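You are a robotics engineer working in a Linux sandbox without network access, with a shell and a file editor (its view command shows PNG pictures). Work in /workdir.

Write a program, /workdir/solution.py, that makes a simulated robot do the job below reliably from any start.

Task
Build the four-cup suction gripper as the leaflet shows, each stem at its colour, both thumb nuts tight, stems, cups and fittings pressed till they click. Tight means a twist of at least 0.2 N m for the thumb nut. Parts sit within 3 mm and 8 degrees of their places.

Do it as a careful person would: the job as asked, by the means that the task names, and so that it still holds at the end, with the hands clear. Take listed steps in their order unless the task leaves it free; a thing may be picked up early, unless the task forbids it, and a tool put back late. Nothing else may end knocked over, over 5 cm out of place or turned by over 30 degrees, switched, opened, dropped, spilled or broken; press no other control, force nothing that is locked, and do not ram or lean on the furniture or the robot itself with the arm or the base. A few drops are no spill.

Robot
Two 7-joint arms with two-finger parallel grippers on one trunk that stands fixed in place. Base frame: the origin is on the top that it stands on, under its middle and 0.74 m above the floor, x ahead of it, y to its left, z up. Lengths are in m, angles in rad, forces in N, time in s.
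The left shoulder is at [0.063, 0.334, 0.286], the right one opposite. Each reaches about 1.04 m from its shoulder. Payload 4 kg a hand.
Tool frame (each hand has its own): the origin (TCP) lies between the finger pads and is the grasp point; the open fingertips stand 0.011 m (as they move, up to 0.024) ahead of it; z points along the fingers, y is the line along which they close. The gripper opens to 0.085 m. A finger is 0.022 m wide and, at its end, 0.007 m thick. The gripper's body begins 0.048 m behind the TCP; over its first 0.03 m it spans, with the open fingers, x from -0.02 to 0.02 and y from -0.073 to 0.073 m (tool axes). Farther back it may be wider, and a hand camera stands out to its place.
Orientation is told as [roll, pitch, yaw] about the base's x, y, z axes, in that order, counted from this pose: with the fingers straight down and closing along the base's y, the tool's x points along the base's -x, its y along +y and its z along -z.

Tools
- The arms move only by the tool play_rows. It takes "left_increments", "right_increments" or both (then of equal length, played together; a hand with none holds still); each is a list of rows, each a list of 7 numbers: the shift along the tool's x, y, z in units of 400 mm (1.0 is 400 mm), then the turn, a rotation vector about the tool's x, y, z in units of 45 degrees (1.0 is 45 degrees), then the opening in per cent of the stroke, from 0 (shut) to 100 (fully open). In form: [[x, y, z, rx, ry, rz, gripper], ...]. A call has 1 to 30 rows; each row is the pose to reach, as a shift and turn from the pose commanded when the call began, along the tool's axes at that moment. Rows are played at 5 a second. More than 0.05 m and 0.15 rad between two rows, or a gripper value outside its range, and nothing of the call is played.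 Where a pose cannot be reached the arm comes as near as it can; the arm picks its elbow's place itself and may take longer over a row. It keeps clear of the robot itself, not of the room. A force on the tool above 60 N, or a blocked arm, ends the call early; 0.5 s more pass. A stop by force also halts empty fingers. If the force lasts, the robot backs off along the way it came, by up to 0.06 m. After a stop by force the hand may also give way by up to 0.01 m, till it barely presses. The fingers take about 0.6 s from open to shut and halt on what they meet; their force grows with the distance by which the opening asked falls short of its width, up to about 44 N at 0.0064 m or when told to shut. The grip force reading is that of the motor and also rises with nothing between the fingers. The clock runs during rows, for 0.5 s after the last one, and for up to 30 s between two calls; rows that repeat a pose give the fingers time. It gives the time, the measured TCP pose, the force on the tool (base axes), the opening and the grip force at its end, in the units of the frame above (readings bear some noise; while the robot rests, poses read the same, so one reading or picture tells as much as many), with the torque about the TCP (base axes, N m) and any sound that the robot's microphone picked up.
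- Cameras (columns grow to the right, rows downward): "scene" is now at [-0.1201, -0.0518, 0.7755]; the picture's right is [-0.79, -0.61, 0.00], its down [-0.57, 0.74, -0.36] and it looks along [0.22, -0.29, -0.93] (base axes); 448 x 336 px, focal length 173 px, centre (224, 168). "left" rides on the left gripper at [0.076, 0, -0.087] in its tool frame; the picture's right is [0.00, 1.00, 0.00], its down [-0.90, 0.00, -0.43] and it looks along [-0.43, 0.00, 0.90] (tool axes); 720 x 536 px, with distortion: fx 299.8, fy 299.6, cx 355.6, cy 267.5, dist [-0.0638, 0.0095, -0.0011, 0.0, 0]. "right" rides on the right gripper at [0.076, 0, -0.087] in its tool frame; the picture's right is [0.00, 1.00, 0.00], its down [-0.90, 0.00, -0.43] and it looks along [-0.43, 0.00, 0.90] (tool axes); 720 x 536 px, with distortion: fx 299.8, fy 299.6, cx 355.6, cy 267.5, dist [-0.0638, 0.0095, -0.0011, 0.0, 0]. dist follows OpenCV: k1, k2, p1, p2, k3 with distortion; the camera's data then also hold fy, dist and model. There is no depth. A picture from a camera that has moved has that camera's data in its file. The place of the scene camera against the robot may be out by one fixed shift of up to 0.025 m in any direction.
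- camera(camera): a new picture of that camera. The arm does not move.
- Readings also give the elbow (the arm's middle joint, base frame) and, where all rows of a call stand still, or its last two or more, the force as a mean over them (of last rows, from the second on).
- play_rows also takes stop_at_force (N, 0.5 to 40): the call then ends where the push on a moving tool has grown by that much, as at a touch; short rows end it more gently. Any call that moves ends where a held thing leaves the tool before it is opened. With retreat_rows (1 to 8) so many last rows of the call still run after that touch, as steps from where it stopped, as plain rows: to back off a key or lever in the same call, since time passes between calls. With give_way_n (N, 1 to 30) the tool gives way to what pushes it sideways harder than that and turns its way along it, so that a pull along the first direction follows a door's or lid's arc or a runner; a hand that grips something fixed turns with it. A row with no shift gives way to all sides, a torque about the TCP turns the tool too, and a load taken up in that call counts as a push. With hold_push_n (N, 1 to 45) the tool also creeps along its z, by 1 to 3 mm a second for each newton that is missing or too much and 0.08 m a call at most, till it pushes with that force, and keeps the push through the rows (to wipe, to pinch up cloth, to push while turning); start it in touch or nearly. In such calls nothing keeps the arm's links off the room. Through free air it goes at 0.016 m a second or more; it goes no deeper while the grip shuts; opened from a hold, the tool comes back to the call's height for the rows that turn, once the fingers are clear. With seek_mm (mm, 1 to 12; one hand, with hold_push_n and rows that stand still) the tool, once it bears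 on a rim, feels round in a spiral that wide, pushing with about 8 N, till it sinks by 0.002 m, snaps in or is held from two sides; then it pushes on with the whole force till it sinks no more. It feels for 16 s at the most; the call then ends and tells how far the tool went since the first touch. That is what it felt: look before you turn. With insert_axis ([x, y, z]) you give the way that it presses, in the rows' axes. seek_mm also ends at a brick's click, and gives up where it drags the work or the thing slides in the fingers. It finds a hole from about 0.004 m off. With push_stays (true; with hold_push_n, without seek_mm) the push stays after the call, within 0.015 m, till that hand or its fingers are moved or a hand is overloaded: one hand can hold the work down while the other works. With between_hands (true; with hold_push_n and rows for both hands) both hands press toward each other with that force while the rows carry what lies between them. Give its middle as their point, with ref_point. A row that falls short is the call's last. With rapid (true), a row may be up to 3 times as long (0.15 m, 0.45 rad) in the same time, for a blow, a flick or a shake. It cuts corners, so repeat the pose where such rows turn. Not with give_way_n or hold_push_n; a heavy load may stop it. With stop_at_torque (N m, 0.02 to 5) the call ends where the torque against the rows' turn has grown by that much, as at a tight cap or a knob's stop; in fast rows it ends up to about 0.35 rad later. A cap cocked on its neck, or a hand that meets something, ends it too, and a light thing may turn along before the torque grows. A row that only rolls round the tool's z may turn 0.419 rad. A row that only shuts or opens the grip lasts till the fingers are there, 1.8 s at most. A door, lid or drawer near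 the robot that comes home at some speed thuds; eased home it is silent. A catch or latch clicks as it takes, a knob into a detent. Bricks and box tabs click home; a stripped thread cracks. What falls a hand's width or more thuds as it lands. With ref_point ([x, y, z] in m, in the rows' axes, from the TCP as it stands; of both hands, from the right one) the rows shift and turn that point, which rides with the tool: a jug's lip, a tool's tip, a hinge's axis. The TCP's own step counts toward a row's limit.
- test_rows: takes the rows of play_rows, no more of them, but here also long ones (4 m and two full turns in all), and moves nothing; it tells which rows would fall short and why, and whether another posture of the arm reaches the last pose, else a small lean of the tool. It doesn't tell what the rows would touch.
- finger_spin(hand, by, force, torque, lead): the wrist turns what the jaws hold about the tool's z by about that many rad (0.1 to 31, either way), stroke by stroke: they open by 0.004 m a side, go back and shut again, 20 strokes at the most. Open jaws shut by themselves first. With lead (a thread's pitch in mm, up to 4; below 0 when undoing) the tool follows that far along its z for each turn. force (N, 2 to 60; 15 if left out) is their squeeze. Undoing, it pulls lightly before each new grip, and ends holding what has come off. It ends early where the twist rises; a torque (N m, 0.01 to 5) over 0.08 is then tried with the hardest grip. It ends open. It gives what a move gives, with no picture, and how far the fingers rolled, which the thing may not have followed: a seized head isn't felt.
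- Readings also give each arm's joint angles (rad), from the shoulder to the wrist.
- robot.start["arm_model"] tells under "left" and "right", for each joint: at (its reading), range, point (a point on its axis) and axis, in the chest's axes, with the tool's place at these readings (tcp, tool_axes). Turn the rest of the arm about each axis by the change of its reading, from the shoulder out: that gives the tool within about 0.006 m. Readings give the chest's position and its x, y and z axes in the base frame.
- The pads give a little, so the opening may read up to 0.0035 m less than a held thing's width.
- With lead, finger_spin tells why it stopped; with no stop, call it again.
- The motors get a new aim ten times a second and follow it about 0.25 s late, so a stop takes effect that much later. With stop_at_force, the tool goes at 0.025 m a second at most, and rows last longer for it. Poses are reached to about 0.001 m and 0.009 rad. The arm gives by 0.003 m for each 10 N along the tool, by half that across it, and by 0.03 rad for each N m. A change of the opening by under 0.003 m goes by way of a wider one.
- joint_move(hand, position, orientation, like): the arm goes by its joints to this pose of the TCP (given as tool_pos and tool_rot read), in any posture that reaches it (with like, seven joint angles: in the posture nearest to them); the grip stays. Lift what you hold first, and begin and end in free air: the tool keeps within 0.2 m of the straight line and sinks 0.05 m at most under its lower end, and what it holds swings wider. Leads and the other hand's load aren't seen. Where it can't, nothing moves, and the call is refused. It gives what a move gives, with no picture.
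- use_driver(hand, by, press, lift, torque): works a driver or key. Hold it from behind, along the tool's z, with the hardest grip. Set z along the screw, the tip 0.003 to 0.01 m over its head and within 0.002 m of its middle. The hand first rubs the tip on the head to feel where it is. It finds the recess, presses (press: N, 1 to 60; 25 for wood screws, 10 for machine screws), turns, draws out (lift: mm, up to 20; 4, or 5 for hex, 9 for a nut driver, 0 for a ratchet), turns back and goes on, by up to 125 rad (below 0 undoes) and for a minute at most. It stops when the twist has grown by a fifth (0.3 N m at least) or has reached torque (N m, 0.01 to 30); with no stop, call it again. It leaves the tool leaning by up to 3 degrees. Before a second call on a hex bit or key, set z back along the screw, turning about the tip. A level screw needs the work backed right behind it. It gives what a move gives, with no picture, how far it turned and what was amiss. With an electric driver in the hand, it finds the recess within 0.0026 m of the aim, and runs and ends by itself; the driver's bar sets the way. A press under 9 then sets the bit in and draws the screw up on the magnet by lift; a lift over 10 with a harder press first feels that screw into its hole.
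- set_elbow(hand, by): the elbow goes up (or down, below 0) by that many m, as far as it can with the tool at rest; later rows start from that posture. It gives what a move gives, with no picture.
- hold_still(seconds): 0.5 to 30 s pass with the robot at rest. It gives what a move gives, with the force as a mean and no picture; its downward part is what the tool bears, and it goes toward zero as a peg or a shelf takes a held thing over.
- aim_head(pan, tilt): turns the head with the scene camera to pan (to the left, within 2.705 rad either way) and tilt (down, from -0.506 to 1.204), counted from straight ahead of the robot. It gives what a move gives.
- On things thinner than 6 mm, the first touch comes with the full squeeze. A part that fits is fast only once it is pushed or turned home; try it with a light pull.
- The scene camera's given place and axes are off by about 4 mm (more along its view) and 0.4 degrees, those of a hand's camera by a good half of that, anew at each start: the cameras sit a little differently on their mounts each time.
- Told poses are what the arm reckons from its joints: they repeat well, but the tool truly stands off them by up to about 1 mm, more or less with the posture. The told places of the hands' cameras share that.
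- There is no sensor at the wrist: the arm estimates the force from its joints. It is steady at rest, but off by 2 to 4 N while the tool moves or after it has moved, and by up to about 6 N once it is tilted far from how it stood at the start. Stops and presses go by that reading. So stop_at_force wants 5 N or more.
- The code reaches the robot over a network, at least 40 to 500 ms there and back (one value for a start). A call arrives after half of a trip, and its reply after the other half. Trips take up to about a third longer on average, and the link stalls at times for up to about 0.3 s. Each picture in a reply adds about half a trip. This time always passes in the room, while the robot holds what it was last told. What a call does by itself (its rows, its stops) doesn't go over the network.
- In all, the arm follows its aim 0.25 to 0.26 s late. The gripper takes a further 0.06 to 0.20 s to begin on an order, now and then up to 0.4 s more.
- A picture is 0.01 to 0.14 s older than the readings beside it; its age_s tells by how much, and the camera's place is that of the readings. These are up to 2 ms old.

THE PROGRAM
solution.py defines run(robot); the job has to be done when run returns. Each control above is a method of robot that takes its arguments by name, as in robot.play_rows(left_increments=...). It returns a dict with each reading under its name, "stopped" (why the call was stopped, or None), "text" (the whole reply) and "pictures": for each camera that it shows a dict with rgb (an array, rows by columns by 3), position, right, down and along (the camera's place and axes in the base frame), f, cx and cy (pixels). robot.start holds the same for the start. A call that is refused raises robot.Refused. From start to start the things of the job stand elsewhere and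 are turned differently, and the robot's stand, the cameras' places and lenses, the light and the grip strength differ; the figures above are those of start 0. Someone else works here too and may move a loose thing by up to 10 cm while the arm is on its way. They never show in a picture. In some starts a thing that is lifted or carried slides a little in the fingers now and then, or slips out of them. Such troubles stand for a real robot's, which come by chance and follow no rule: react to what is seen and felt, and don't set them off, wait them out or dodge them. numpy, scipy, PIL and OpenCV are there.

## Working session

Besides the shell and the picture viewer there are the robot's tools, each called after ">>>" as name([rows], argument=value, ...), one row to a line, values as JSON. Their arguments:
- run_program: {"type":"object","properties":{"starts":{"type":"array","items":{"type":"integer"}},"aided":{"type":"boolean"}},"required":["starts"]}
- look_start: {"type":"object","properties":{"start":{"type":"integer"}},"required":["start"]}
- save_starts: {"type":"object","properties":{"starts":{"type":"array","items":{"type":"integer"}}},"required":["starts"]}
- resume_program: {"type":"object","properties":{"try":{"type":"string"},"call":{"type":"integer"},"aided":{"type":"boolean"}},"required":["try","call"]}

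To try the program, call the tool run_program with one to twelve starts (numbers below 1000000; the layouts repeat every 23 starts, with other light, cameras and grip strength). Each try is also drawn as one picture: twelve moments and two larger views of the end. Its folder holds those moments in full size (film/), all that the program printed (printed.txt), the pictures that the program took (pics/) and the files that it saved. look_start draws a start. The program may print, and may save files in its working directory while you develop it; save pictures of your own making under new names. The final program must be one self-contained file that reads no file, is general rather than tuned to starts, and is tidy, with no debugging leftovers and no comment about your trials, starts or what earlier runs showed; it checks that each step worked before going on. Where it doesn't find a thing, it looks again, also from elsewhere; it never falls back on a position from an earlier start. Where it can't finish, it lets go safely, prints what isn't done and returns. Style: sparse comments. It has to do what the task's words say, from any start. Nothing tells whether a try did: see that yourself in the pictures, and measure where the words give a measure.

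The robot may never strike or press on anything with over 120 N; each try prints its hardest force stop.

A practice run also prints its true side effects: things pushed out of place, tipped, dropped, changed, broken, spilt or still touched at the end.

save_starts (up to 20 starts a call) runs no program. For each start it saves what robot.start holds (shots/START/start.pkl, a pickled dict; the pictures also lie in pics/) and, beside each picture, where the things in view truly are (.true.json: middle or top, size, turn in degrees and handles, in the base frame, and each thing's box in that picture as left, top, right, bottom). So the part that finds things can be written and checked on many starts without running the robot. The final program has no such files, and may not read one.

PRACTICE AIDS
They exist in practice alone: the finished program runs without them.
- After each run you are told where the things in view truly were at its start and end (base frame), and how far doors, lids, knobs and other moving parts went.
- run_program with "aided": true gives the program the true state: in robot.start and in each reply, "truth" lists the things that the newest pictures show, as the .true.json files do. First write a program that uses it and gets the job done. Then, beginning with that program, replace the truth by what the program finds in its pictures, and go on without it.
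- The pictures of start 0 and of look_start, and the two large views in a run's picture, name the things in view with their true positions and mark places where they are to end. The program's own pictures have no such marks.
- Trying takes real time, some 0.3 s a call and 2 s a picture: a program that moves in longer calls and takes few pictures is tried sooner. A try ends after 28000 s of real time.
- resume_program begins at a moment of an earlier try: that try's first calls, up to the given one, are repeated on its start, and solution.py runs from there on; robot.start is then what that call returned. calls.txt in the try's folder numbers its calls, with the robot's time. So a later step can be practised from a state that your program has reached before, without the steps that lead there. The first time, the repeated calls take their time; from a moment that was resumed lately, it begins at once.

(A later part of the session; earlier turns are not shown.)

```bash
cd /workdir; cat src/i_job.py
```

```text
# ---------------------------------------------------------------- the job

WORK_X = 0.312
HELPER_REST = tool_at((0.45, 0.4, 0.28), np.pi / 2)
ATTEMPTS = 14
NUT_TORQUE = 0.3
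NUT_STROKE = (4.7, 1.42)


class Job(Bench):
    def __init__(self, robot):
        super().__init__(robot)
        self.helper = Arm(self.link, "left")
        self.body_home, self.colours, self.heard = None, (), 0

    # ------------------------------------------------------------ getting ready

    def hunt(self, name, shape, level, point, single=False):
        for station, shots in self.rounds(np.array(point)):
            found = [entry for group in ([[shot] for shot in shots] if single else [shots])
                     for entry in find(shape, group, station, 0.3, level * MM)]
            merit, pose = max(found, key=lambda entry: entry[0], default=(0, None))
            if merit > PLAIN_MERIT:
                return pose, shots
        raise Trouble(f"the {name} is nowhere to be seen")

    def calibrate(self):
        """Finds how the camera sits on the hand from views all round the gasket and the plate."""
        eye, point = self.arm.eye, STATIONS[0]

        def adjust(sheets, reaches):
            def scene(v):
                return [Sight(shot, shape, pose @ flat(x, y, 0, yaw), camera=shot.tool @ eye.told @ frame(v[:3], v[3:6]))
                        for (shape, pose), (x, y, yaw) in zip(sheets, v[6:].reshape(-1, 3)) for shot in shots]

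            start = np.r_[(inverse(eye.told) @ eye.mount)[:3, 3], rotvec_of(inverse(eye.told) @ eye.mount), [0] * 3 * len(sheets)]
            values, _ = fit(scene, [2.5 * MM] * 3 + [0.005] * 3 + [5 * MM, 5 * MM, 0.03] * len(sheets), reaches, start)
            eye.mount = eye.told @ frame(values[:3], values[3:6])
            return scene(values)[0].pose

        for _ in range(3):
            eye.mount = eye.told
            gasket, shots = self.hunt(GASKET.name, GASKET.shape, GASKET.stands, point, single=True)
            point = gasket[:2, 3]
            for x, y, z, yaw in ((0, -0.04, 0.1, 250), (-0.03, -0.02, 0.09, 180), (0, 0.02, 0.1, 90)):
                self.go(self.arm.within_reach(tool_at((*point + (x, y), z), yaw * DEG)))
                shots.append(self.arm.look())
            gasket = adjust([(GASKET.shape, gasket)], (14, 10, 7, 5, 3, 2))
            plates = [(PLATE.shape, pose) for merit, pose in find(PLATE.shape, shots[-3:], point, 0.2, PLATE.stands * MM)
                      if merit > PLAIN_MERIT]
            gasket = adjust([(GASKET.shape, gasket)] + plates[:1], (3, 2, 1.5, 1.5))
            if min(merit_of(GASKET.shape, gasket, [shot]) for shot in shots) > PLAIN_MERIT:
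                return point, shots
        raise Trouble("the pictures of the gasket do not agree")

    def list_parts(self, point, shots, board, counts):
        for kind, count in counts:
            found = find(kind.shape, shots, point, 0.24, kind.stands * MM, self.things())
            relief = self.relief()
            poses = [pose for merit, pose in found if merit > PLAIN_MERIT and not relief.heights(pose[:3, 3])][:count]
            self.parts += [Part(kind, pose) for pose in poses]
            self.parts += [Part(kind, flat(*point), known=False) for _ in range(count - len(poses))]
        self.boards += [(board, pose) for _, pose in find(board, shots, point, 0.15, 0, self.things())[:1]]

    def survey(self):
        self.helper.move(HELPER_REST)
        point, shots = self.calibrate()
        self.list_parts(point, shots[:4], SHEET_BOARD, ((GASKET, 1), (PLATE, 1), (NUT, 2), (PLUG, 4)))
        self.find_body(STATIONS[1])
        self.body_home = self.body
        board, shots = self.hunt("second board", RACK_BOARD, 0, STATIONS[2])
        self.list_parts(board[:2, 3], shots, RACK_BOARD,
                        [(CUP, 4)] + [(kind, 1) for kind in (*STEMS.values(), SENSOR, COUPLER, SILENCER)])

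    def find_body(self, point):
        """Finds the body afresh, by its top layer; the lettering on its flange tells which way round it lies."""
        shape, top = self.layers()[-1] if self.body is not None else (BODY, frame())
        pose, shots = self.hunt("gripper body", shape, top[2, 3] / MM, point)
        body = at_height(pose, 0)

        def lettering(pose):
            strip = np.mgrid[-130:130:1.0, -47:-34:1.0, FLANGE_TOP:FLANGE_TOP + 1].reshape(3, -1).T * MM
            total = 0
            for shot in shots:
                seen = strip[~BODY.hides(strip, apply(inverse(pose), shot.camera[:3, 3]))]
                pixels = shot.project(apply(pose, seen))
                along = unit(shot.project(apply(pose, seen + (MM, 0, 0))) - pixels)
                total += (ramp(edge_strength(shot, pixels, along), FAINT_EDGE, CLEAR_EDGE) * sample(shot.free, pixels)).sum()
            return total

        ways = (body, body @ flat(0, 0, 0, np.pi))
        self.move_body(max(ways, key=lettering if self.body is None else lambda pose: pose[:, 0] @ self.body[:, 0]))

    def layers(self):
        return [(BODY, self.body)] + [part.thing for part in self.parts if part.mounted and not part.kind.shape.round]

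    def move_body(self, pose):
        for part in self.parts:
            if part.mounted:
                part.pose = pose @ inverse(self.body) @ part.pose
        self.body = pose

    def follow_body(self, shot, reaches=(5, 3, 2, 1.5)):
        """Corrects the body's pose from a picture; tells whether it was still there."""
        others = [thing for thing in self.things() if thing[0].round and apart(thing[1], self.body) < 0.2]
        if self.load:
            others.append((self.load.kind.shape, shot.tool @ self.hold.pose))

        def scene(v):
            moved = [(shape, self.body @ flat(*v) @ inverse(self.body) @ pose) for shape, pose in self.layers()]
            return [Sight(shot, *layer, others + [other for other in moved if other is not layer]) for layer in moved]

        values, share = fit(scene, (3 * MM, 3 * MM, 0.01 * MM, 0.02), reaches)
        if share > PLAIN_MERIT:
            self.move_body(at_height(self.body @ flat(*values), 0))
        return share > PLAIN_MERIT

    def draw_body_out(self):
        """Where the body lies too close to the right shoulder to be worked on, the left hand slides it forward."""
        helper, lean = self.helper, 0.44
        between = np.mean([pose[1, 3] for _, pose in self.boards])
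        for attempt in itertools.count():
            (x, y), skew = self.body[:2, 3], wrap(2 * yaw_of(self.body) - np.pi) / 2
            if -0.007 < x - WORK_X < 0.025 and abs(skew) < 8 * DEG:
                return
            if attempt == 4 or any(part.mounted and part.kind in FITTINGS for part in self.parts):
                raise Trouble("the body could not be brought within reach")
            self.go(tool_at((0.22, -0.72, VIEW_HEIGHT), np.pi))
            hold = tool_at((0, np.clip(self.arm.shoulder[1] + 0.045 + 0.01 * attempt - y, 0.005, 0.04), 0.04), np.pi / 2, lean)
            grip = flat(x, y, 0, skew) @ hold
            helper.move(shifted(grip, (0.1, 0.2, 0.17)), shifted(grip, (0.03, 0.055, 0.1)), backed(grip, 0.06), rest=1)
            if self.follow_body(helper.look(), (9, 6, 3, 2, 1.5)) and helper.creep(grip, 10) < 6 * MM:
                helper.set_grip(0)
                if abs(helper.opening / MM - BODY_WIDTH) < 4:
                    helper.move(flat(WORK_X + 0.004, between, 0.001) @ hold, step=0.008, rest=3, free=False)
                helper.set_grip(STROKE)
            for _ in range(2):
                lifted = at_height(helper.aim, max(helper.aim[2, 3], 0.11))
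                if not helper.move(lifted, shifted(lifted, (0.05, 0.15, 0.09)), HELPER_REST)["stopped"]:
                    break
            self.find_body((WORK_X, between))

    def get_ready(self):
        self.survey()
        self.draw_body_out()

    # ------------------------------------------------------------ any part

    def install(self, kind, port, finish):
        """Brings the nearest part of a kind to its place; finish() makes it fast there and checks it."""
        part = min((part for part in self.parts if part.kind is kind and not part.mounted),
                   key=lambda part: apart(part.pose, self.body) + (not part.known))
        part.port, finished = port, 0
        for _ in range(ATTEMPTS):
            try:
                if self.load and len(part.failed) > 1:
                    self.set_down()
                if not self.load:
                    if not part.known:
                        self.seek(part)
                    if not self.on_place(part) or kind in FITTINGS or finished > 1 + 2 * (kind is NUT):
                        self.draw_body_out()
                        self.take(part)
                        finished = 0
                if self.load and not self.offer(part):
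                    self.set_down()
                    continue
                finished += 1
                finish(part)
                part.pose, part.mounted, part.known = self.place(part, kind.seated), True, True
                return
            except Mishap as mishap:
                print(f"{kind.name}: {mishap}; trying again")
                self.recover(part)
        raise Trouble(f"the {kind.name} could not be fitted")

    def recover(self, part):
        arm = self.arm
        if self.load and (arm.opening < 0.004 or arm.read("grip_force") < 2):
            lost = arm.aim @ self.hold.pose
            part.pose, self.load = shifted(lost, (part.pose - lost)[:3, 3].clip(-0.05, 0.05)), None
        if self.load:
            part.failed.append(arm.aim)
            arm.creep(raised(arm.aim, 0.025), 12)
        else:
            if arm.read("grip_force") > 2 or arm.aim[2, 3] < 0.13:
                self.let_go()
            part.known = False

    def on_place(self, part):
        kind = part.kind
        offset = inverse(self.place(part, 0)) @ part.pose
        x, y, foot = (apply(offset, kind.shape.middle) - kind.shape.middle) / MM
        aligned = kind.shape.round or offset[0, 0] > 0.99 or kind is GASKET and offset[0, 0] < -0.99
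        return np.hypot(x, y) < 3 and kind.seated - 4 < foot < kind.lowered + 2 and tilt_of(offset) < 20 * DEG and aligned

    def seek(self, part):
        """Looks for a loose part where it may be and, unless it shows plainly there, all along the table."""
        best = (0.8 * PLAIN_MERIT, None, ())
        for station, shots in self.rounds(part.pose[:3, 3]):
            if norm(station - self.body[:2, 3]) < 0.17:
                if not any(map(self.follow_body, shots)):
                    self.find_body(self.body[:2, 3])
                if part.kind is PLUG and self.fell_into_pocket(part, shots):
                    return
            best = max(best, self.spot(part, shots, station, 0.3), key=lambda entry: entry[0])
            if best[0] > SURE_MERIT:
                break
        merit, pose, shots = best
        if pose is None:
            raise Trouble(f"the {part.kind.name} is nowhere to be seen")
        if apart_flat(pose, shots[0].tool) > 0.13:
            closer = self.spot(part, self.views(pose[:3, 3]), pose[:3, 3], 0.06)
            merit, pose, shots = closer if closer[0] > 0.8 * merit else best
        self.settle(part, pose, shots)

    def aim_at_place(self, part, tool):
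        """Looks at the load over its place; returns the tool pose that brings it in, if there is one."""
        kind, before = part.kind, self.hold
        hover = raised(tool, (kind.entry - kind.lowered + 20) * MM)
        self.go(hover if kind.shape.round else self.arm.within_reach(shifted(hover, (-0.055, 0, 0.02))))
        shot = self.arm.look()
        self.measure_hold(shot)
        if not self.follow_body(shot):
            self.find_body(self.body[:2, 3])
        seats = same_poses(kind, self.place(part, kind.lowered))
        aimed = max(seats @ inverse(self.hold.pose), key=lambda pose: pose[:3, 1] @ tool[:3, 1])
        if apart(aimed, tool) < 8 * MM and abs(self.hold.askew - before.askew) < 4 * DEG:
            return aimed
        return stance(self.arm, self.relief(), self.hold, seats, tool)

    def offer(self, part):
        """Carries the load to its place and lowers it in, unless it has to be gripped anew for that."""
        arm, kind = self.arm, part.kind
        depth = (kind.entry - kind.lowered) * MM
        tool = stance(arm, self.relief(), self.hold, same_poses(kind, self.place(part, kind.lowered)), arm.aim)
        for ahead, aside in ((0, 0), (0, 0), (1, 0), (-1, 0), (0, 1), (0, -1)):
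            if tool is not None:
                tool = self.aim_at_place(part, tool)
            if tool is None:
                return False
            goal = shifted(tool, (ahead * MM, aside * MM, 0))
            if apart_flat(arm.aim, goal) > 0.01 or norm(rotvec_of(inverse(arm.aim) @ goal)) > 0.1:
                self.go(raised(goal, depth + 0.015))
            self.check_load(arm.move(raised(goal, depth + 0.012), raised(goal, depth + 0.003), step=0.008, rest=1))
            self.heard = len(self.link.sounds)
            short = arm.creep(goal, 10 if kind in FITTINGS else 6, 0.0015 if kind.shape.round else 0.003)
            self.check_load(self.link.state)
            if short < (max(depth - 0.003, 0.002) if kind.shape.round else 0.008):
                return True
            self.check_load(arm.move(raised(goal, depth + 0.01), step=0.006))
        raise Mishap("it does not go in")

    def look_at_place(self, part):
        top = self.place(part, part.kind.seated)[:3, 3] + 2 * part.kind.shape.middle
        self.go(self.arm.within_reach(tool_at(top + UP * 0.085, np.pi if part.kind.shape.round else np.pi / 2)), STROKE)
        return self.arm.look()

    def check_seated(self, part):
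        shape, part.pose = part.kind.shape, self.place(part, part.kind.seated)
        for closely in (False, True):
            shots = self.views(part.pose[:3, 3]) if closely else [self.look_at_place(part)]
            self.follow_body(shots[len(shots) // 2])
            seat, others = self.place(part, part.kind.seated), self.things(part)
            pose, _ = refine(shape, seat, shots, LOOSE / 3, others)
            points = [shape.middle] if shape.round else shape.hull
            if merit_of(shape, pose, shots, others) > 0.8 * PLAIN_MERIT and abs(apply(pose - seat, points)).max() < 2.2 * MM:
                return
        raise Mishap("it does not sit in its place")

    # ------------------------------------------------------------ plugs, gasket and plate

    def pocket_filled(self, port, shots):
        """A plug shows as an evenly bright disc, an empty pocket is shaded."""
        disc = apply(self.body, (np.mgrid[-5:6, -5:6, :1].reshape(3, -1).T + (port, 0, BODY_TOP)) * MM)
        values = np.concatenate([sample(shot.hsv[2], pixels)[sample(shot.free, pixels) > 0.99]
                                 for shot in shots for pixels in [shot.project(disc)]])
        return len(values) > 60 and np.percentile(values, 25) > 0.8

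    def fell_into_pocket(self, part, shots):
        taken = [other.port for other in self.parts if other.kind is PLUG and other.mounted]
        for port in set(PORTS) - set(taken):
            if self.pocket_filled(port, shots):
                part.port = port
                part.pose, part.known = self.place(part, PLUG.seated), True
                return True
        return False

    def drop_plug(self, part):
        if self.load:
            self.let_go()
        part.pose = self.place(part, PLUG.seated)
        if not self.pocket_filled(part.port, [self.look_at_place(part)]):
            raise Mishap("it is not in its pocket")

    def lay_sheet(self, part):
        if self.load:
            self.let_go(14)
        self.check_seated(part)

    def fit_plugs(self):
        for _ in PORTS:
            taken = [part.port for part in self.parts if part.mounted]
            self.install(PLUG, max(set(PORTS) - set(taken)), self.drop_plug)

    def fit_gasket(self):
        self.install(GASKET, 0, self.lay_sheet)

    def fit_plate(self):
        self.install(PLATE, 0, self.lay_sheet)
        shots = self.views(self.body[:3, 3], (-1.1, 0))
        marks = [apply(self.body, (np.mgrid[-9:10, -4:5, :1].reshape(3, -1).T + (port, MARK_Y, PLATE_TOP)) * MM) for port in PORTS]
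        shares = {colour: [sum(sample(shot.coloured(colour) * shot.free, shot.project(mark)).mean() for shot in shots)
                           for mark in marks] for colour in STEMS}
        self.colours = max(itertools.permutations(STEMS), key=lambda order: sum(shares[c][k] for k, c in enumerate(order)))

    # ------------------------------------------------------------ thumb nuts

    def tighten_nut(self, part):
        """Screws the nut down stroke by stroke until two strokes running have met the torque."""
        arm, hold = self.arm, usual_hold(NUT)
        first, last = NUT_STROKE

        def tool(foot, yaw):
            return flat(*self.place(part, foot)[:3, 3], yaw) @ inverse(hold.pose)

        if self.load:
            self.let_go(10)
        foot, turned, stops = np.clip(part.pose[2, 3] / MM, NUT.seated, THREAD_TOP), 0, 0
        self.go(tool(STUD_TOP + 25, first), (NUT.width + 9) * MM)
        if arm.creep(tool(foot, first), 8) > 2 * MM:
            raise Mishap("the fingers met something")
        while stops < 2 and turned < 58:
            self.squeeze(part, NUT.width)
            if abs(arm.opening / MM - NUT.width) > 3:
                raise Mishap("it is not on its stud")
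            yaws = np.linspace(first, last, 9 if foot > NUT.seated + 1 and not stops else 19)[1:]
            feet = (foot - (first - yaws) * THREAD_PITCH / (2 * np.pi)).clip(NUT.seated)
            push = {} if turned else {"hold_push_n": 5}
            reply = arm.play([*map(tool, feet, yaws)], free=False, stop_at_torque=NUT_TORQUE, **push)
            stroke = wrap(first - yaw_of(arm.pose) - 2) + 2
            stops = 0 if "torque" not in (reply["stopped"] or "") else 1 if stroke > 0.3 else stops + 1
            foot, turned = max(foot - stroke * THREAD_PITCH / (2 * np.pi), NUT.seated), turned + max(stroke, 1)
            arm.set_grip((NUT.width + 9) * MM)
            if stops < 2:
                arm.play([tool(foot, yaw) for yaw in np.linspace(first - stroke, first, int(abs(stroke) / 0.4) + 2)], rapid=True)
        self.let_go()
        part.pose = self.place(part, NUT.seated)
        if stops < 2:
            raise Mishap("it does not get tight")
        self.check_seated(part)

    def fit_nuts(self):
        for stud in STUDS[::-1]:
            self.install(NUT, stud, self.tighten_nut)

    # ------------------------------------------------------------ parts that click

    def clicked(self):
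        sounds = [sound for sound, _ in self.link.sounds[self.heard:]]
        return sounds[-1:] == ["snap"]

    def press(self, start, depths, most):
        """Goes down step by step until a click, or until the push has grown by the most that is allowed."""
        arm = self.arm
        arm.move(start, step=0.003, rest=1, free=False)
        rest = arm.force[2]
        for depth in depths:
            if self.clicked() or arm.force[2] - rest > most:
                break
            arm.move(raised(start, -depth * MM), free=False)
        return self.clicked()

    def press_fitting(self, part):
        arm = self.arm
        start = raised(arm.aim, part.kind.lowered * MM - (arm.aim @ self.hold.pose)[2, 3])
        if not self.press(start, np.arange(1.5, 8, 0.8), 18):
            raise Mishap("it does not click")
        self.let_go()

    def press_again(self, part):
        """Draws a fitting up a little and clicks it in anew; a stem with a cup on is taken from the side."""
        arm, kind = self.arm, part.kind
        cups = [cup for cup in self.parts if cup.kind is CUP and cup.mounted and cup.port == part.port]
        hold = hold_at((0, 0, 31), kind.width, 5, -0.9) if cups else usual_hold(kind)
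        tool = stance(arm, self.relief(part, *cups), hold, same_poses(kind, part.pose))
        if tool is None:
            raise Mishap("there is no room for the fingers")
        self.grasp(part, tool, kind.width, look=False)
        arm.move(raised(arm.aim, 0.005), step=0.002, free=False)
        self.heard = len(self.link.sounds)
        self.press_fitting(part)
        part.pose = self.place(part, kind.seated)

    def press_cup(self, part):
        """The cup is let go on its barb and pressed on its rim, so lightly that the stem under it stays fast."""
        arm, opening = self.arm, 0.021
        if self.load:
            self.let_go(8)
        else:
            self.heard = len(self.link.sounds)
        part.pose = self.place(part, CUP.seated)
        if any(sound == "snap" for sound, _ in self.link.sounds[self.heard:]):
            return
        rim = tool_at(part.pose[:3, 3] + UP * (CUP_HEIGHT * MM + finger_reach(opening)), np.pi)
        self.go(raised(rim, 0.022), opening)
        arm.creep(raised(rim, 0.005), 6, 0.004)
        self.press(raised(rim, 0.0025), np.arange(0.5, 5.1, 0.5), 7)
        arm.move(raised(rim, 0.02), step=0.01)
        if not any(sound == "snap" for sound, _ in self.link.sounds[self.heard:]):
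            raise Mishap("it does not click")

    def come_loose(self):
        """How many of the parts that clicked have been heard to let go again."""
        clicks = sum(1 if sound == "snap" else -1 for sound, _ in self.link.sounds)
        return sum(part.mounted and part.kind in (*FITTINGS, CUP) for part in self.parts) - clicks

    def click_in(self, kind, port):
        self.install(kind, port, self.press_cup if kind is CUP else self.press_fitting)
        if self.come_loose() <= 0:
            return
        where = [place for sound, place in self.link.sounds if sound == "pop"][-1]
        for part in sorted((part for part in self.parts if part.mounted and part.kind in FITTINGS),
                           key=lambda part: norm(part.pose[:2, 3] - where[:2])):
            if self.come_loose() > 0:
                print(f"something came loose: pressing the {part.kind.name} again")
                self.press_again(part)

    def fit_fittings(self):
        for kind, port in ((COUPLER, AIR_IN), (SENSOR, 0), (SILENCER, EXHAUST)):
            self.click_in(kind, port)

    def fit_stems(self):
        for colour, port in zip(self.colours, PORTS):
            self.click_in(STEMS[colour], port)

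    def fit_cups(self):
        for port in PORTS:
            self.click_in(CUP, port)

    # ------------------------------------------------------------ tidying up

    def push_body_back(self):
        """Two fingertips on its front slide the finished gripper back to where the body lay."""
        def pushing(body):
            body = body if body[1, 0] > 0 else body @ flat(0, 0, 0, np.pi)
            return backed(body @ tool_at((0, -BODY_WIDTH / 2 * MM - 0.009, 0.019), np.pi / 2, -0.6), finger_reach(STROKE))

        arm = self.arm
        self.go(shifted(pushing(self.body), (0.012, 0, 0.03)), STROKE)
        arm.creep(shifted(pushing(self.body), (0.006, 0, 0)), 8)
        home = shifted(self.body_home, (0.005, self.body[1, 3] - self.body_home[1, 3], 0))
        arm.move(pushing(home), step=0.005, free=False, stop_at_force=30)
        arm.move(shifted(arm.aim, (0.02, 0, 0.005)), shifted(arm.aim, (0.09, 0, 0.06)), shifted(arm.aim, (0.1, 0, 0.2)), step=0.025)
        arm.move(tool_at((0.36, home[1, 3], 0.24), np.pi))

    def give_up(self):
        try:
            if self.load:
                self.set_down()
        except Mishap:
            self.arm.creep(at_height(self.arm.aim, 0.025), 6)
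        self.let_go()


def run(robot):
    job = Job(robot)
    steps = [("finding the parts", job.get_ready), ("filter plugs", job.fit_plugs), ("gasket", job.fit_gasket),
             ("port plate", job.fit_plate), ("thumb nuts", job.fit_nuts), ("fittings", job.fit_fittings),
             ("stems", job.fit_stems), ("cups", job.fit_cups), ("putting the gripper back", job.push_body_back)]
    for number, (_, step) in enumerate(steps):
        try:
            step()
        except (Trouble, Mishap, robot.Refused) as reason:
            print(f"Stopped: {reason}. Not done: {', '.join(name for name, _ in steps[number:])}.")
            job.give_up()
            return
    print("The gripper is built.")
```

```bash
cd /workdir; cat src/e_arm.py src/h_hand.py
```

```text
# ---------------------------------------------------------------- arms

STROKE = 0.085
SCATTER = np.diag(np.repeat((0.4 * MM, 0.0015), 3) ** 2)
UPPER_ARM, FOREARM, HAND = 0.421, 0.314, 0.31


class Link:
    """The robot, its latest readings, and the clicks that it heard with the right hand's place at the time."""

    def __init__(self, robot):
        self.robot, self.state, self.sounds = robot, robot.start, []

    def call(self, name, **arguments):
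        reply = getattr(self.robot, name)(**arguments)
        if "clock" in reply:
            self.state = reply
            self.sounds += [(sound, np.array(reply["right_tool_pos"]))
                            for sound in re.findall("snap|pop", reply.get("heard") or "")]
        return reply


def cut_short(reply):
    return bool(reply["stopped"]) or "out of reach" in reply["text"]


class Arm:
    def __init__(self, link, hand):
        self.link, self.hand = link, hand
        self.lose_aim()
        self.grip = STROKE
        self.shoulder = np.add(link.state["arm_model"][hand]["point"][1], link.state["chest position"])
        self.eye = Eye(link.state["pictures"][hand], self.pose)

    def read(self, name):
        return self.link.state[f"{self.hand}_{name}"]

    @property
    def pose(self):
        roll, pitch, yaw = self.read("tool_rot")
        return tool_at(self.read("tool_pos"), yaw, pitch, roll)

    @property
    def opening(self):
        return self.read("opening")

    @property
    def force(self):
        return np.array(self.read("ft_force"))

    def play(self, poses, free=True, grip=None, **options):
        """One row for each pose; a new grip sets in once the hand is under way."""
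        rows = []
        for number, pose in enumerate(poses):
            if grip is not None and number == min(3, len(poses) - 1):
                self.grip = grip
            step = inverse(self.aim) @ pose
            rows.append([*(step[:3, 3] / 0.4), *(rotvec_of(step) / (np.pi / 4)), 100 * ramp(self.grip, 0, STROKE)])
        reply = self.link.call("play_rows", **{f"{self.hand}_increments": np.array(rows).tolist()}, **options)
        if cut_short(reply) or "hold_push_n" in options:
            self.lose_aim()
        else:
            self.follow_aim(poses[-1], free)
        return reply

    def lose_aim(self):
        self.aim, self.doubt = self.pose, np.diag(np.repeat((2 * MM, 0.01), 3) ** 2)

    def follow_aim(self, aim, free):
        """Rows count from the commanded pose, which is not told: filter it from the readings in free air."""
        lever = np.eye(6)
        lever[:3, 3:] = np.cross(np.eye(3), self.aim[:3, 3] - aim[:3, 3])
        self.aim, self.doubt = aim, lever @ self.doubt @ lever.T + SCATTER / 100
        if free:
            error = np.r_[self.pose[:3, 3] - aim[:3, 3], rotvec_of(self.pose @ inverse(aim))]
            weight = np.linalg.inv(self.doubt + SCATTER)
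            if error @ weight @ error > 40:
                return self.lose_aim()
            change = self.doubt @ weight @ error
            self.doubt = self.doubt - self.doubt @ weight @ self.doubt
            self.aim = frame(aim[:3, 3] + change[:3], change[3:]) @ shifted(aim, -aim[:3, 3])

    def path(self, goals, step, turn=0.14):
        poses, here = [], self.aim
        for goal in goals:
            shift, spin = goal[:3, 3] - here[:3, 3], rotvec_of(inverse(here) @ goal)
            count = int(max(norm(shift) / step, norm(spin) / turn)) + 1
            poses += [shifted(here, shift * k) @ frame(rotvec=spin * k) for k in np.arange(1, count + 1) / count]
            here = goal
        return poses

    def move(self, *goals, step=0.045, rest=0, **options):
        poses = self.path(goals, step) + [goals[-1]] * rest
        while len(poses) > 28:
            reply = self.play(poses[:24], **{**options, "free": False})
            poses = poses[24:]
            if cut_short(reply):
                return reply
        return self.play(poses, **options)

    def creep(self, goal, force, step=0.005):
        """Moves until the goal or a touch that holds up a second time. Returns how far it stayed short."""
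        short = np.inf
        for _ in range(6):
            if not cut_short(self.move(goal, step=step, free=False, stop_at_force=force)):
                return 0.0
            before, short = short, apart(self.pose, goal)
            if short < 1.5 * MM or before - short < 1.5 * MM:
                break
        return short

    def posture(self, poses):
        """The wrist's distance from the shoulder, its bearing and its bend, and the hand's twist."""
        wrist = poses[..., :3, 3] - HAND * poses[..., :3, 2] - self.shoulder
        distance, out = np.linalg.norm(wrist, axis=-1), unit(wrist[..., :2])
        spread = (FOREARM ** 2 + distance ** 2 - UPPER_ARM ** 2) / (2 * FOREARM * distance)
        forearm = np.arcsin(spread.clip(-1, 1)) + np.arcsin(wrist[..., 2] / distance)
        lean = np.arctan2((poses[..., :2, 2] * out).sum(-1), -poses[..., 2, 2])
        bearing = np.arctan2(out[..., 1], out[..., 0])
        heading = np.arctan2(poses[..., 1, 0] + poses[..., 0, 1], poses[..., 0, 0] - poses[..., 1, 1])
        return distance, bearing, forearm - lean, wrap(heading - bearing)

    def cramped(self, poses):
        """The elbow is folded up, the wrist is straight, or the upper arm would have to lean back."""
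        distance, _, bend, _ = self.posture(poses)
        over = poses[..., :3, 3] - HAND * poses[..., :3, 2] - self.shoulder - UPPER_ARM * UP
        return (distance < 0.253) | (bend < 0.16) | (np.linalg.norm(over, axis=-1) < FOREARM + 0.02)

    def reaches(self, poses):
        distance, bearing, bend, twist = self.posture(poses)
        return ~self.cramped(poses) & (distance < 0.71) & (abs(bearing) < 1.7) & (bend < 1.9) & (abs(twist) < 2.4)

    def within_reach(self, pose):
        out = unit((pose[:3, 3] - self.shoulder) * (1, 1, 0))
        while self.cramped(pose) and norm(pose[:3, 3] - self.shoulder) < 0.6:
            pose = shifted(pose, 2 * MM * out)
        return pose

    def route(self, goal, count=120):
        """Close-set poses from here to the goal that stay out of the shoulder's way and keep the hand untwisted."""
        ends = np.array([self.aim, goal])
        _, bearing, _, twist = self.posture(ends)
        yaws = bearing + twist + np.pi
        numbers = [np.r_[end[:3, 3], rotvec_of(end @ inverse(tool_at((0, 0, 0), yaw))), yaw] for end, yaw in zip(ends, yaws)]
        between = [self.within_reach(frame(n[:3], n[3:6]) @ tool_at((0, 0, 0), n[6])) for n in np.linspace(*numbers, count)]
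        return np.array([self.aim, *between[1:-1], goal])

    def straighten(self):
        """Lifts the hand and brings the elbow back over the line from the shoulder to the wrist."""
        self.move(at_height(self.aim, max(self.aim[2, 3], 0.21)), step=0.03)
        _, bearing, _, twist = self.posture(self.aim)
        goal = self.within_reach(self.aim)
        try:
            self.link.call("joint_move", hand=self.hand, position=goal[:3, 3].tolist(), orientation=self.read("tool_rot"),
                           like=[float(bearing), 0.3, 0, 2.1, 0, 0.8, float(twist)])
        except self.link.robot.Refused as refusal:
            raise Mishap("the arm cannot be straightened") from refusal
        self.lose_aim()

    def set_grip(self, width):
        return self.play([self.aim], free=False, grip=width)

    def look(self):
        picture = self.link.call("camera", camera=self.hand)["pictures"][self.hand]
        return Shot(picture, self.eye, self.pose, self.opening)



# ---------------------------------------------------------------- looking, taking and carrying

STATIONS = [(0.24, y) for y in (-0.6, -0.3, 0.0, 0.22, -0.82)]
VIEW_HEIGHT = 0.16
PLAIN_MERIT, SURE_MERIT = 0.3, 0.47


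@dataclass(eq=False)
class Part:
    kind: Kind
    pose: np.ndarray
    known: bool = True      # the pose can be believed
    standing: bool = True   # upright, at a height that is known
    shots: tuple = ()       # the pictures that found it, if it is not standing
    port: float = 0.0       # its place along the body
    mounted: bool = False
    failed: list = field(default_factory=list)

    @property
    def thing(self):
        return self.kind.shape, self.pose


class Bench:
    """What is where on the table, and the right hand's ways to see it and move it."""

    def __init__(self, robot):
        self.link = Link(robot)
        self.arm = Arm(self.link, "right")
        self.body, self.boards, self.parts = None, [], []
        self.load = self.hold = None

    def things(self, *but):
        body = [] if self.body is None else [(BODY, self.body)]
        return body + [part.thing for part in self.parts if part.known and part not in (self.load, *but)]

    def relief(self, *but):
        columns = [(COLUMN, flat(*self.arm.shoulder[:2] * side)) for side in ((1, 1), (0, 0), (1, -1))]
        return Relief(columns + self.boards + self.things(*but))

    def place(self, part, height):
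        return self.body @ flat(part.port * MM, 0, height * MM)

    def go(self, goal, grip=None):
        """Moves the hand to the goal over whatever is in the way, low and slow while it carries something."""
        arm = self.arm
        cloud = hand_cloud(*sorted((round(arm.opening / MM), round((grip or arm.opening) / MM))))
        clear, floor, step = 0.022, 0.06, 0.04
        if self.load:
            cloud = np.r_[cloud, apply(self.hold.pose, self.load.kind.shape.skin[::3])]
            clear, floor, step = 0.014, 0.035, 0.026
        relief = Relief(self.boards + self.things())
        if abs(arm.read("joint angles")[2]) > 1.6 and not self.load:
            arm.straighten()
        for _ in range(3):
            route = arm.route(goal)
            lowest = (cloud @ route[:, 2, :3].T).min(0) + route[:, 2, 3]
            height = route[:, 2, 3] + np.maximum(clear - relief.gaps(route, cloud, 12), floor - lowest).clip(0)
            moves = np.diff(route, axis=0)
            rows = np.r_[0, np.maximum(np.linalg.norm(moves[:, :2, 3], axis=1) / step,
                                       np.linalg.norm(moves[:, :3, :3], axis=(1, 2)) / 0.17).cumsum()]
            route[:, 2, 3] = (height - 0.022 * (abs(rows - rows[:, None]) - 1).clip(0)).max(1)
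            marks = np.linspace(0, rows[-1], int(rows[-1]) + 2)
            reply = arm.move(*route[abs(rows - marks[:, None]).argmin(1)], goal, step=0.048, rest=1, grip=grip)
            self.check_load(reply)
            if not cut_short(reply):
                return
            if not reply["stopped"]:
                arm.straighten()
            elif "left the tool" not in reply["stopped"]:
                self.check_load(arm.move(raised(arm.aim, 0.03), step=0.02))
                floor += 0.05
        raise Mishap("the hand did not get there")

    def check_load(self, reply):
        gone = self.arm.opening < 0.004 or self.arm.read("grip_force") < 2 or "left the tool" in (reply["stopped"] or "")
        if self.load and gone:
            raise Mishap("it slipped out of the fingers")

    def views(self, point, twists=(-1.1, 0, 1.1)):
        """Pictures from above a point, the hand turned another way for each."""
        arm, shots = self.arm, []
        bearing = np.arctan2(point[1] - arm.shoulder[1], point[0] - arm.shoulder[0])
        height = max(VIEW_HEIGHT, Relief(self.things()).heights(np.array(point), 80) + 0.055)
        for twist in twists if arm.posture(arm.aim)[3] < 0 else twists[::-1]:
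            self.go(arm.within_reach(tool_at((*point[:2], height), np.pi + 0.6 * bearing + twist)), None if self.load else STROKE)
            shots.append(arm.look())
        return shots

    def rounds(self, point):
        """Sets of pictures, each with the point that it shows: first round this one, then along the table."""
        point = np.clip(point[:2], (0.17, -0.85), (0.36, 0.25))
        for station in [point] + sorted(STATIONS, key=lambda station: norm(station - point)):
            yield np.array(station), self.views(station)

    def spot(self, part, shots, point, radius):
        """The likeliest (merit, pose, pictures) of a loose part, however it lies."""
        shape = part.kind.shape
        found = [(merit - 0.05 * sum(apart(tool, pose) < 0.06 for tool in part.failed[1:4]), pose, shots)
                 for merit, pose in find(shape, shots, point, radius, self.relief(part), self.things(part))]
        return max(found, key=lambda entry: entry[0], default=(0, None, shots))

    def settle(self, part, pose, shots):
        """Takes a pose from the pictures as the part's own, levelled if it stands on something known."""
        shape, others = part.kind.shape, self.things(part)
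        if part.kind is PLUG and pose[2, 2] < 0:
            pose = turned_over(pose, shape)
        part.pose, part.known, part.standing, part.shots = pose, True, False, tuple(shots)
        middle = apply(pose, shape.middle)
        foot = middle[2] - shape.middle[2]
        ground = np.percentile(self.relief(part).heights(apply(pose, shape.hull)), 60 if shape.round else 97)
        level = min(ground, part.kind.stands * MM, key=lambda z: abs(z - foot))
        if tilt_of(pose) < (22 if shape.round else 2.5) * DEG and abs(level - foot) < 4 * MM:
            upright, _ = refine(shape, flat(*middle[:2], level, yaw_of(pose)), shots, STANDING, others)
            if merit_of(shape, upright, shots, others) > 0.87 * merit_of(shape, pose, shots, others):
                part.pose, part.standing, part.shots = upright, True, ()

    def confirm(self, part, shot):
        """Corrects the part's pose from a close picture, if it is still there."""
        shape, others = part.kind.shape, self.things(part)
        pose, _ = refine(shape, part.pose, (shot, *part.shots), STANDING if part.standing else LOOSE, others)
        if merit_of(shape, pose, [shot], others) < 0.8 * PLAIN_MERIT:
            raise Mishap("it is not where it was")
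        change = pose @ inverse(part.pose)
        part.pose = pose
        return change

    def grasp(self, part, tool, width, look=True):
        """Comes in along the fingers and shuts them on the part."""
        arm, relief = self.arm, self.relief(part)
        opening = (width + (14 if relief.elbow_room(tool[None], width)[0] > 2 else 7)) * MM
        nearest = apply(inverse(tool) @ part.pose, part.kind.shape.skin)[:, 2].min()
        away = finger_reach(width * MM) - nearest
        part.failed.append(tool)
        self.go(backed(tool, away + 0.028), opening)
        if look:
            tool = self.confirm(part, arm.look()) @ tool
        arm.move(backed(tool, away + 0.016), step=0.015)
        short = arm.creep(tool, 7)
        if short > 3.5 * MM:
            raise Mishap("the fingers met something")
        if short:
            arm.move(raised(arm.aim, 0.5 * MM), free=False)
        self.squeeze(part, width)
        if abs(arm.opening / MM - width) > 4:
            raise Mishap("the fingers did not get hold of it")
        pose = inverse(arm.aim) @ part.pose
        pose[1, 3] -= apply(pose, part.kind.shape.middle)[1]
        if part.kind is PLUG and pose[2, 2] > 0.1:
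            pose = turned_over(pose, PLUG.shape)
        self.load, self.hold = part, Hold(pose, width)
        part.failed.clear()

    def squeeze(self, part, width):
        self.arm.set_grip((width - 4.5) * MM if part.kind.soft else 0)

    def take(self, part):
        seats = same_poses(part.kind, self.place(part, part.kind.lowered))
        self.grasp(part, *plan_grasp(self.arm, self.relief(part), part.kind, part.pose, seats, part.failed))
        if self.arm.creep(raised(self.arm.aim, 0.02), 11) > 0.01:
            self.let_go()
            raise Mishap("it is caught on something")
        self.check_load(self.link.state)

    def let_go(self, wider=7):
        """Opens a little and backs out along the fingers."""
        arm, away = self.arm, 0.03
        if self.load:
            self.load.pose = arm.pose @ self.hold.pose
            away = finger_reach(arm.opening) - apply(self.hold.pose, self.load.kind.shape.skin)[:, 2].min() + 0.012
            arm.set_grip(max(arm.opening, (self.hold.width - 1) * MM) + wider * MM)
        elif arm.read("grip_force") > 2:
            arm.set_grip(arm.opening + wider * MM)
        self.load = self.hold = None
        goal = backed(arm.aim, away)
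        for _ in range(2):
            if not arm.move(goal, step=0.012)["stopped"]:
                break

    def measure_hold(self, shot):
        """Where the load sits in the fingers, which it may have slid or turned in."""
        shape, before = self.load.kind.shape, self.hold.pose
        pads = apply(inverse(before), (0, 0, finger_reach(shot.opening) - 0.007))

        def fitted(spread, start=None):
            return fit(lambda v: [Sight(shot, shape, shot.tool @ nudged(before, pads, v))], spread, (4, 3, 2, 1.5), start)

        values, share = fitted((MM, MM, MM, 1e-4, 1e-4, 0.02))
        if share < 0.62 or abs(values[:3]).max() > 1.3 * MM or not self.load.standing:
            grid = np.array(list(itertools.product(np.arange(-9, 10, 1.5) * MM, [0], np.arange(-3, 24, 1.5) * MM,
                                                   [0], np.arange(-8, 9) * 3 * MM / shape.radius, [0])))
            evidence = Evidence(shape, [shot])
            evidence.blur(2.2)
            scores = evidence.score(np.array([shot.tool @ nudged(before, pads, v) for v in grid]))
            starts = [values, *grid[np.argsort(-scores * (1 - 20 * abs(grid[:, 0])))[:4]]]
            values, share = max((fitted((MM, MM, 8 * MM, 0.02, 0.3, 0.02), v) for v in starts), key=lambda f: f[1])
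            if self.load.standing and abs(values[3:5]).max() < (4 if shape.round else 1.2) * DEG:
                values, share = fitted((0.5 * MM, MM, 8 * MM, 1e-4, 1e-4, 0.02), values * (1, 1, 1, 0, 0, 1))
        if share < 0.25:
            raise Mishap("it does not show in the fingers as it should")
        self.hold = Hold(nudged(before, pads, values), self.hold.width)

    def set_down(self):
        """Puts the load on a free spot or, if there is none, back where it was taken from."""
        part = self.load
        tool = plan_set_down(self.arm, self.relief(), part.kind, self.hold)
        if tool is None:
            tool = part.pose @ inverse(self.hold.pose)
        self.go(raised(tool, 0.025))
        self.arm.creep(raised(tool, -MM), 6, 0.003)
        self.let_go(14)
        part.known = False
```

```bash
cd /workdir; cat dev/tr.sh; dev/tr.sh 22 36 150 166 260; echo; dev/tr.sh 22 29 200 250 260
```

```text
#!/bin/bash
# tr.sh 20 24 from to [width]
awk -v a=$3 -v b=$4 '/^#/{n=substr($1,2)+0} n>=a&&n<=b' /workdir/runs/$(printf %03d $1)_start$2/trace.txt | grep -v 'camera right' | sed -E 's/ T\[[^]]*\]//; s/, /,/g; s/stop_at_force/saf/; s/stop_at_torque/sat/; s/  +/ /g' | tr -d "'" | cut -c1-${5:-190}
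#150 333.4 r {saf: 11} p[255.9,-507.7,55.7] r[0.002,0.0,3.053] F[0.7,0.3,-0.6] o0.0252 g21.7 
#151 337.1 r p[307.7,-239.5,109.1] r[-0.002,-0.004,3.131] F[0.2,0.8,-1.1] o0.0252 g21.5 
 measure_hold [0.0,0.0,27.7] tilt 180 ax [0.0,-0.0,-1.0] yaw 120.0
 measure_hold [-0.0,-0.1,27.7] tilt 180 ax [-0.0,-0.0,-1.0] yaw 120.0 | fit 0.71 [-0.0,-0.1,-0.1,-0.0,0.0,0.0]
 follow_body True [306.6,-303.6,0.0] tilt 0 ax [0.0,0.0,1.0] yaw 89.3 | fit 0.80 [-0.1,0.2,-0.0,1.4]
#153 339.4 r p[307.7,-240.1,91.4] r[-0.002,-0.004,3.131] F[1.4,0.0,0.4] o0.0252 g21.4 
#154 341.8 r {saf: 6} p[307.7,-239.2,82.3] r[0.004,0.005,3.131] F[0.6,0.9,-3.2] o0.0244 g21.6 {stopped: row 7: force}
#155 343.2 r p[307.6,-239.6,82.7] r[0.002,0.005,3.131] F[0.1,-1.1,-0.2] o0.0348 g0.0 
#156 344.3 r p[307.3,-239.3,105.6] r[0.0,0.007,3.131] F[1.1,0.6,-1.3] o0.0348 g0.0 
#157 348.5 r p[307.4,-240.4,113.9] r[-0.002,-0.002,-1.59] F[1.7,0.1,-0.1] o0.0348 g0.1 
#158 350.7 r {saf: 8} p[307.5,-239.8,81.9] r[-0.002,-0.003,-1.581] F[1.4,0.4,0.1] o0.0348 g0.0 
#159 352.0 r p[307.5,-239.7,81.9] r[-0.002,-0.002,-1.581] F[0.8,0.8,0.2] o0.0255 g21.7 
#160 357.7 r {sat: 0.3,hold_push_n: 5} p[308.0,-238.8,81.2] r[0.004,-0.002,1.422] F[0.4,3.2,6.3] o0.0255 g21.8 
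#161 359.5 r p[308.0,-238.8,81.1] r[0.004,-0.002,1.42] F[0.4,1.2,0.1] o0.0336 g0.0 
#162 362.7 r {rapid: True} p[307.3,-240.5,79.3] r[0.004,-0.003,-1.578] F[0.1,-1.3,0.9] o0.0336 g0.1 
#163 363.9 r p[307.5,-240.5,79.2] r[0.002,-0.004,-1.581] F[1.7,-1.9,1.2] o0.0252 g22.0 
 !! Stopped: row 1 steps farther than a row can; nothing moved. Not done: thumb nuts,fittings,stems,cups,putting the gripper back.
#164 365.3 r p[306.8,-240.5,79.8] r[0.002,-0.005,-1.581] F[-0.5,0.1,-0.9] o0.0319 g0.1 
#165 366.7 r p[306.7,-240.5,109.6] r[0.003,-0.004,-1.581] F[0.5,1.7,-0.3] o0.0319 g0.0 

#200 434.0 r p[307.5,-252.2,75.3] r[-0.007,-0.002,-1.587] F[-1.6,2.7,1.4] o0.0256 g28.9 
#201 435.4 r {sat: 0.3} p[307.5,-252.6,75.0] r[-0.002,-0.002,-1.953] F[0.0,2.0,0.2] o0.0248 g28.7 {stopped: row 3: torque}
#202 436.5 r p[307.5,-252.6,75.0] r[-0.002,-0.004,-1.953] F[1.2,1.3,0.5] o0.0337 g0.0 
#203 437.7 r {rapid: True} p[309.2,-253.0,76.1] r[0.0,0.0,-1.583] F[-0.5,1.2,-1.0] o0.0337 g0.1 
#204 438.8 r p[307.5,-252.6,76.1] r[-0.005,-0.003,-1.583] F[-4.5,1.7,1.5] o0.0256 g28.7 
#205 440.5 r {sat: 0.3} p[307.8,-251.8,75.5] r[-0.002,-0.002,-1.928] F[-0.6,1.6,1.0] o0.0245 g28.7 {stopped: row 4: torque}
#206 442.1 r p[307.8,-251.8,75.5] r[-0.002,-0.003,-1.927] F[0.7,1.3,0.9] o0.0337 g0.1 
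#207 443.3 r {rapid: True} p[308.8,-252.2,76.2] r[-0.004,0.002,-1.579] F[-0.8,1.3,0.6] o0.0337 g0.2 
#208 444.6 r p[307.7,-253.1,76.2] r[-0.007,0.002,-1.58] F[-3.8,1.9,2.2] o0.0256 g29.7 
#209 446.1 r {sat: 0.3} p[307.9,-252.0,75.3] r[0.002,0.0,-2.086] F[0.8,1.7,0.4] o0.0252 g28.9 {stopped: row 5: torque}
#210 447.2 r p[308.0,-252.0,75.3] r[0.002,0.0,-2.086] F[0.9,1.2,0.5] o0.0344 g0.0 
#211 448.6 r {rapid: True} p[309.1,-252.1,75.2] r[-0.003,0.005,-1.574] F[-0.7,1.6,-0.2] o0.0344 g0.0 
#212 449.8 r p[307.7,-252.1,76.3] r[-0.011,0.005,-1.574] F[-1.4,1.9,1.8] o0.0256 g28.8 
#213 452.3 r {sat: 0.3} p[309.1,-252.2,75.7] r[0.0,-0.004,-2.597] F[-1.2,2.1,-0.3] o0.0248 g28.5 {stopped: row 7: torque}
#214 453.4 r p[309.1,-252.2,75.7] r[0.0,-0.004,-2.597] F[-1.0,1.3,-0.2] o0.0337 g0.0 
#215 455.2 r {rapid: True} p[308.8,-252.1,75.5] r[0.002,0.0,-1.582] F[1.3,0.2,0.8] o0.0337 g0.0 
#216 456.5 r p[307.5,-252.3,75.8] r[-0.002,-0.002,-1.583] F[-1.5,0.1,1.5] o0.0256 g29.5 
#217 458.0 r {sat: 0.3} p[307.6,-252.8,75.5] r[-0.002,-0.002,-1.972] F[-0.7,2.0,-1.6] o0.0248 g28.7 {stopped: row 3: torque}
#218 459.1 r p[307.8,-253.1,75.4] r[-0.002,-0.002,-1.972] F[-0.3,0.7,-1.8] o0.0337 g0.0 
#219 460.3 r {rapid: True} p[308.1,-252.7,75.9] r[-0.004,0.001,-1.586] F[1.2,0.5,1.9] o0.0337 g0.0 
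#220 461.6 r p[307.5,-253.3,75.9] r[-0.007,0.002,-1.588] F[-2.0,0.0,1.3] o0.0256 g28.7 
#221 468.1 r {sat: 0.3} p[307.4,-253.4,73.4] r[0.007,0.002,1.421] F[-3.1,2.1,0.1] o0.0252 g28.8 
#222 469.2 r p[309.4,-252.0,75.8] r[-0.005,0.005,1.419] F[0.2,2.1,-0.7] o0.034 g0.0 
#223 473.1 r {rapid: True} p[309.6,-252.3,75.1] r[-0.002,-0.002,-1.583] F[0.2,1.4,-0.6] o0.034 g0.0 
#224 474.4 r p[307.5,-252.5,75.8] r[-0.006,0.002,-1.581] F[-3.6,2.0,2.4] o0.0256 g28.7 
#225 477.0 r {sat: 0.3} p[308.8,-252.3,75.5] r[-0.003,0.003,-2.674] F[0.3,2.7,-0.5] o0.0248 g28.7 {stopped: row 8: torque}
#226 478.1 r p[308.8,-252.3,75.4] r[-0.002,-0.005,-2.674] F[0.2,0.1,-1.5] o0.034 g0.1 
#227 479.9 r {rapid: True} p[308.7,-252.7,75.8] r[-0.005,0.002,-1.576] F[-0.3,-0.2,-0.2] o0.034 g0.0 
#228 481.2 r p[307.3,-252.7,75.8] r[-0.007,-0.002,-1.579] F[-2.6,-0.6,0.9] o0.0256 g29.2 
#229 482.6 r {sat: 0.3} p[308.1,-251.6,75.4] r[-0.003,-0.007,-1.965] F[-1.4,2.7,-0.8] o0.0245 g28.1 {stopped: row 3: torque}
#230 483.7 r p[308.1,-251.7,75.4] r[-0.002,-0.007,-1.965] F[-0.2,1.4,-0.6] o0.0337 g0.1 
#231 485.0 r {rapid: True} p[309.2,-252.3,75.6] r[-0.002,0.003,-1.585] F[-0.2,1.4,-1.2] o0.0337 g0.2 
#232 486.5 r p[307.6,-252.5,75.7] r[-0.004,0.003,-1.583] F[-3.5,1.3,-0.2] o0.0256 g28.6 
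#233 490.1 r {sat: 0.3} p[308.3,-253.0,75.6] r[0.003,0.002,2.988] F[-2.0,0.1,-0.6] o0.0248 g28.8 {stopped: row 11: torque}
#234 491.7 r p[308.4,-253.0,75.5] r[0.005,0.0,2.988] F[-0.4,1.6,-0.4] o0.034 g0.1 
#235 494.3 r {rapid: True} p[309.3,-252.6,75.6] r[0.0,0.003,-1.58] F[0.3,1.4,-0.7] o0.034 g0.0 
#236 495.3 r p[307.5,-252.6,75.4] r[-0.005,0.004,-1.582] F[-2.4,0.9,1.6] o0.0256 g28.8 
#237 496.9 r {sat: 0.3} p[307.8,-252.2,75.1] r[-0.002,-0.005,-1.993] F[-0.2,1.3,-0.3] o0.0245 g28.8 {stopped: row 3: torque}
#238 498.4 r p[307.8,-252.3,75.1] r[-0.002,-0.005,-1.986] F[-0.1,0.7,0.9] o0.0337 g0.0 
#239 499.7 r {rapid: True} p[309.0,-252.2,75.7] r[0.003,0.003,-1.576] F[1.8,0.2,-1.5] o0.0337 g0.0 
#240 501.0 r p[307.6,-252.0,75.4] r[0.0,0.004,-1.578] F[-0.5,1.4,-0.7] o0.0256 g29.0 
#241 507.4 r {sat: 0.3} p[307.5,-253.4,75.1] r[0.004,0.005,1.738] F[-0.9,1.6,-2.0] o0.0248 g28.5 {stopped: row 17: torque}
#242 508.5 r p[307.5,-253.4,75.1] r[0.003,0.005,1.74] F[-0.2,1.7,-1.8] o0.034 g0.0 
#243 512.3 r {rapid: True} p[308.8,-252.6,75.8] r[0.0,0.0,-1.574] F[1.6,2.3,-0.1] o0.0337 g0.2 
#244 513.7 r p[307.8,-252.8,75.9] r[-0.002,-0.002,-1.574] F[-2.0,2.0,0.9] o0.0256 g28.8 
#245 515.3 r {sat: 0.3} p[307.9,-252.1,75.4] r[0.0,0.002,-2.004] F[-0.5,1.1,-1.8] o0.0245 g28.6 {stopped: row 3: torque}
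#246 516.4 r p[307.9,-252.1,75.4] r[0.0,0.002,-2.004] F[-0.2,0.7,-1.7] o0.0337 g0.1 
#247 517.7 r {rapid: True} p[309.1,-252.1,76.2] r[0.002,0.002,-1.583] F[0.5,1.7,-1.8] o0.0337 g0.0 
#248 519.0 r p[308.2,-252.1,106.5] r[0.002,0.003,-1.587] F[0.3,0.6,-1.9] o0.0337 g0.2 
 !! thumb nut: it does not get tight; trying again
#249 520.3 r p[309.0,-252.1,136.1] r[0.002,0.003,-1.587] F[-0.2,0.3,-1.3] o0.0337 g0.1 
#250 522.5 r p[309.0,-252.2,210.1] r[0.002,0.005,-1.587] F[-0.1,1.4,-1.7] o0.0337 g0.1 
```

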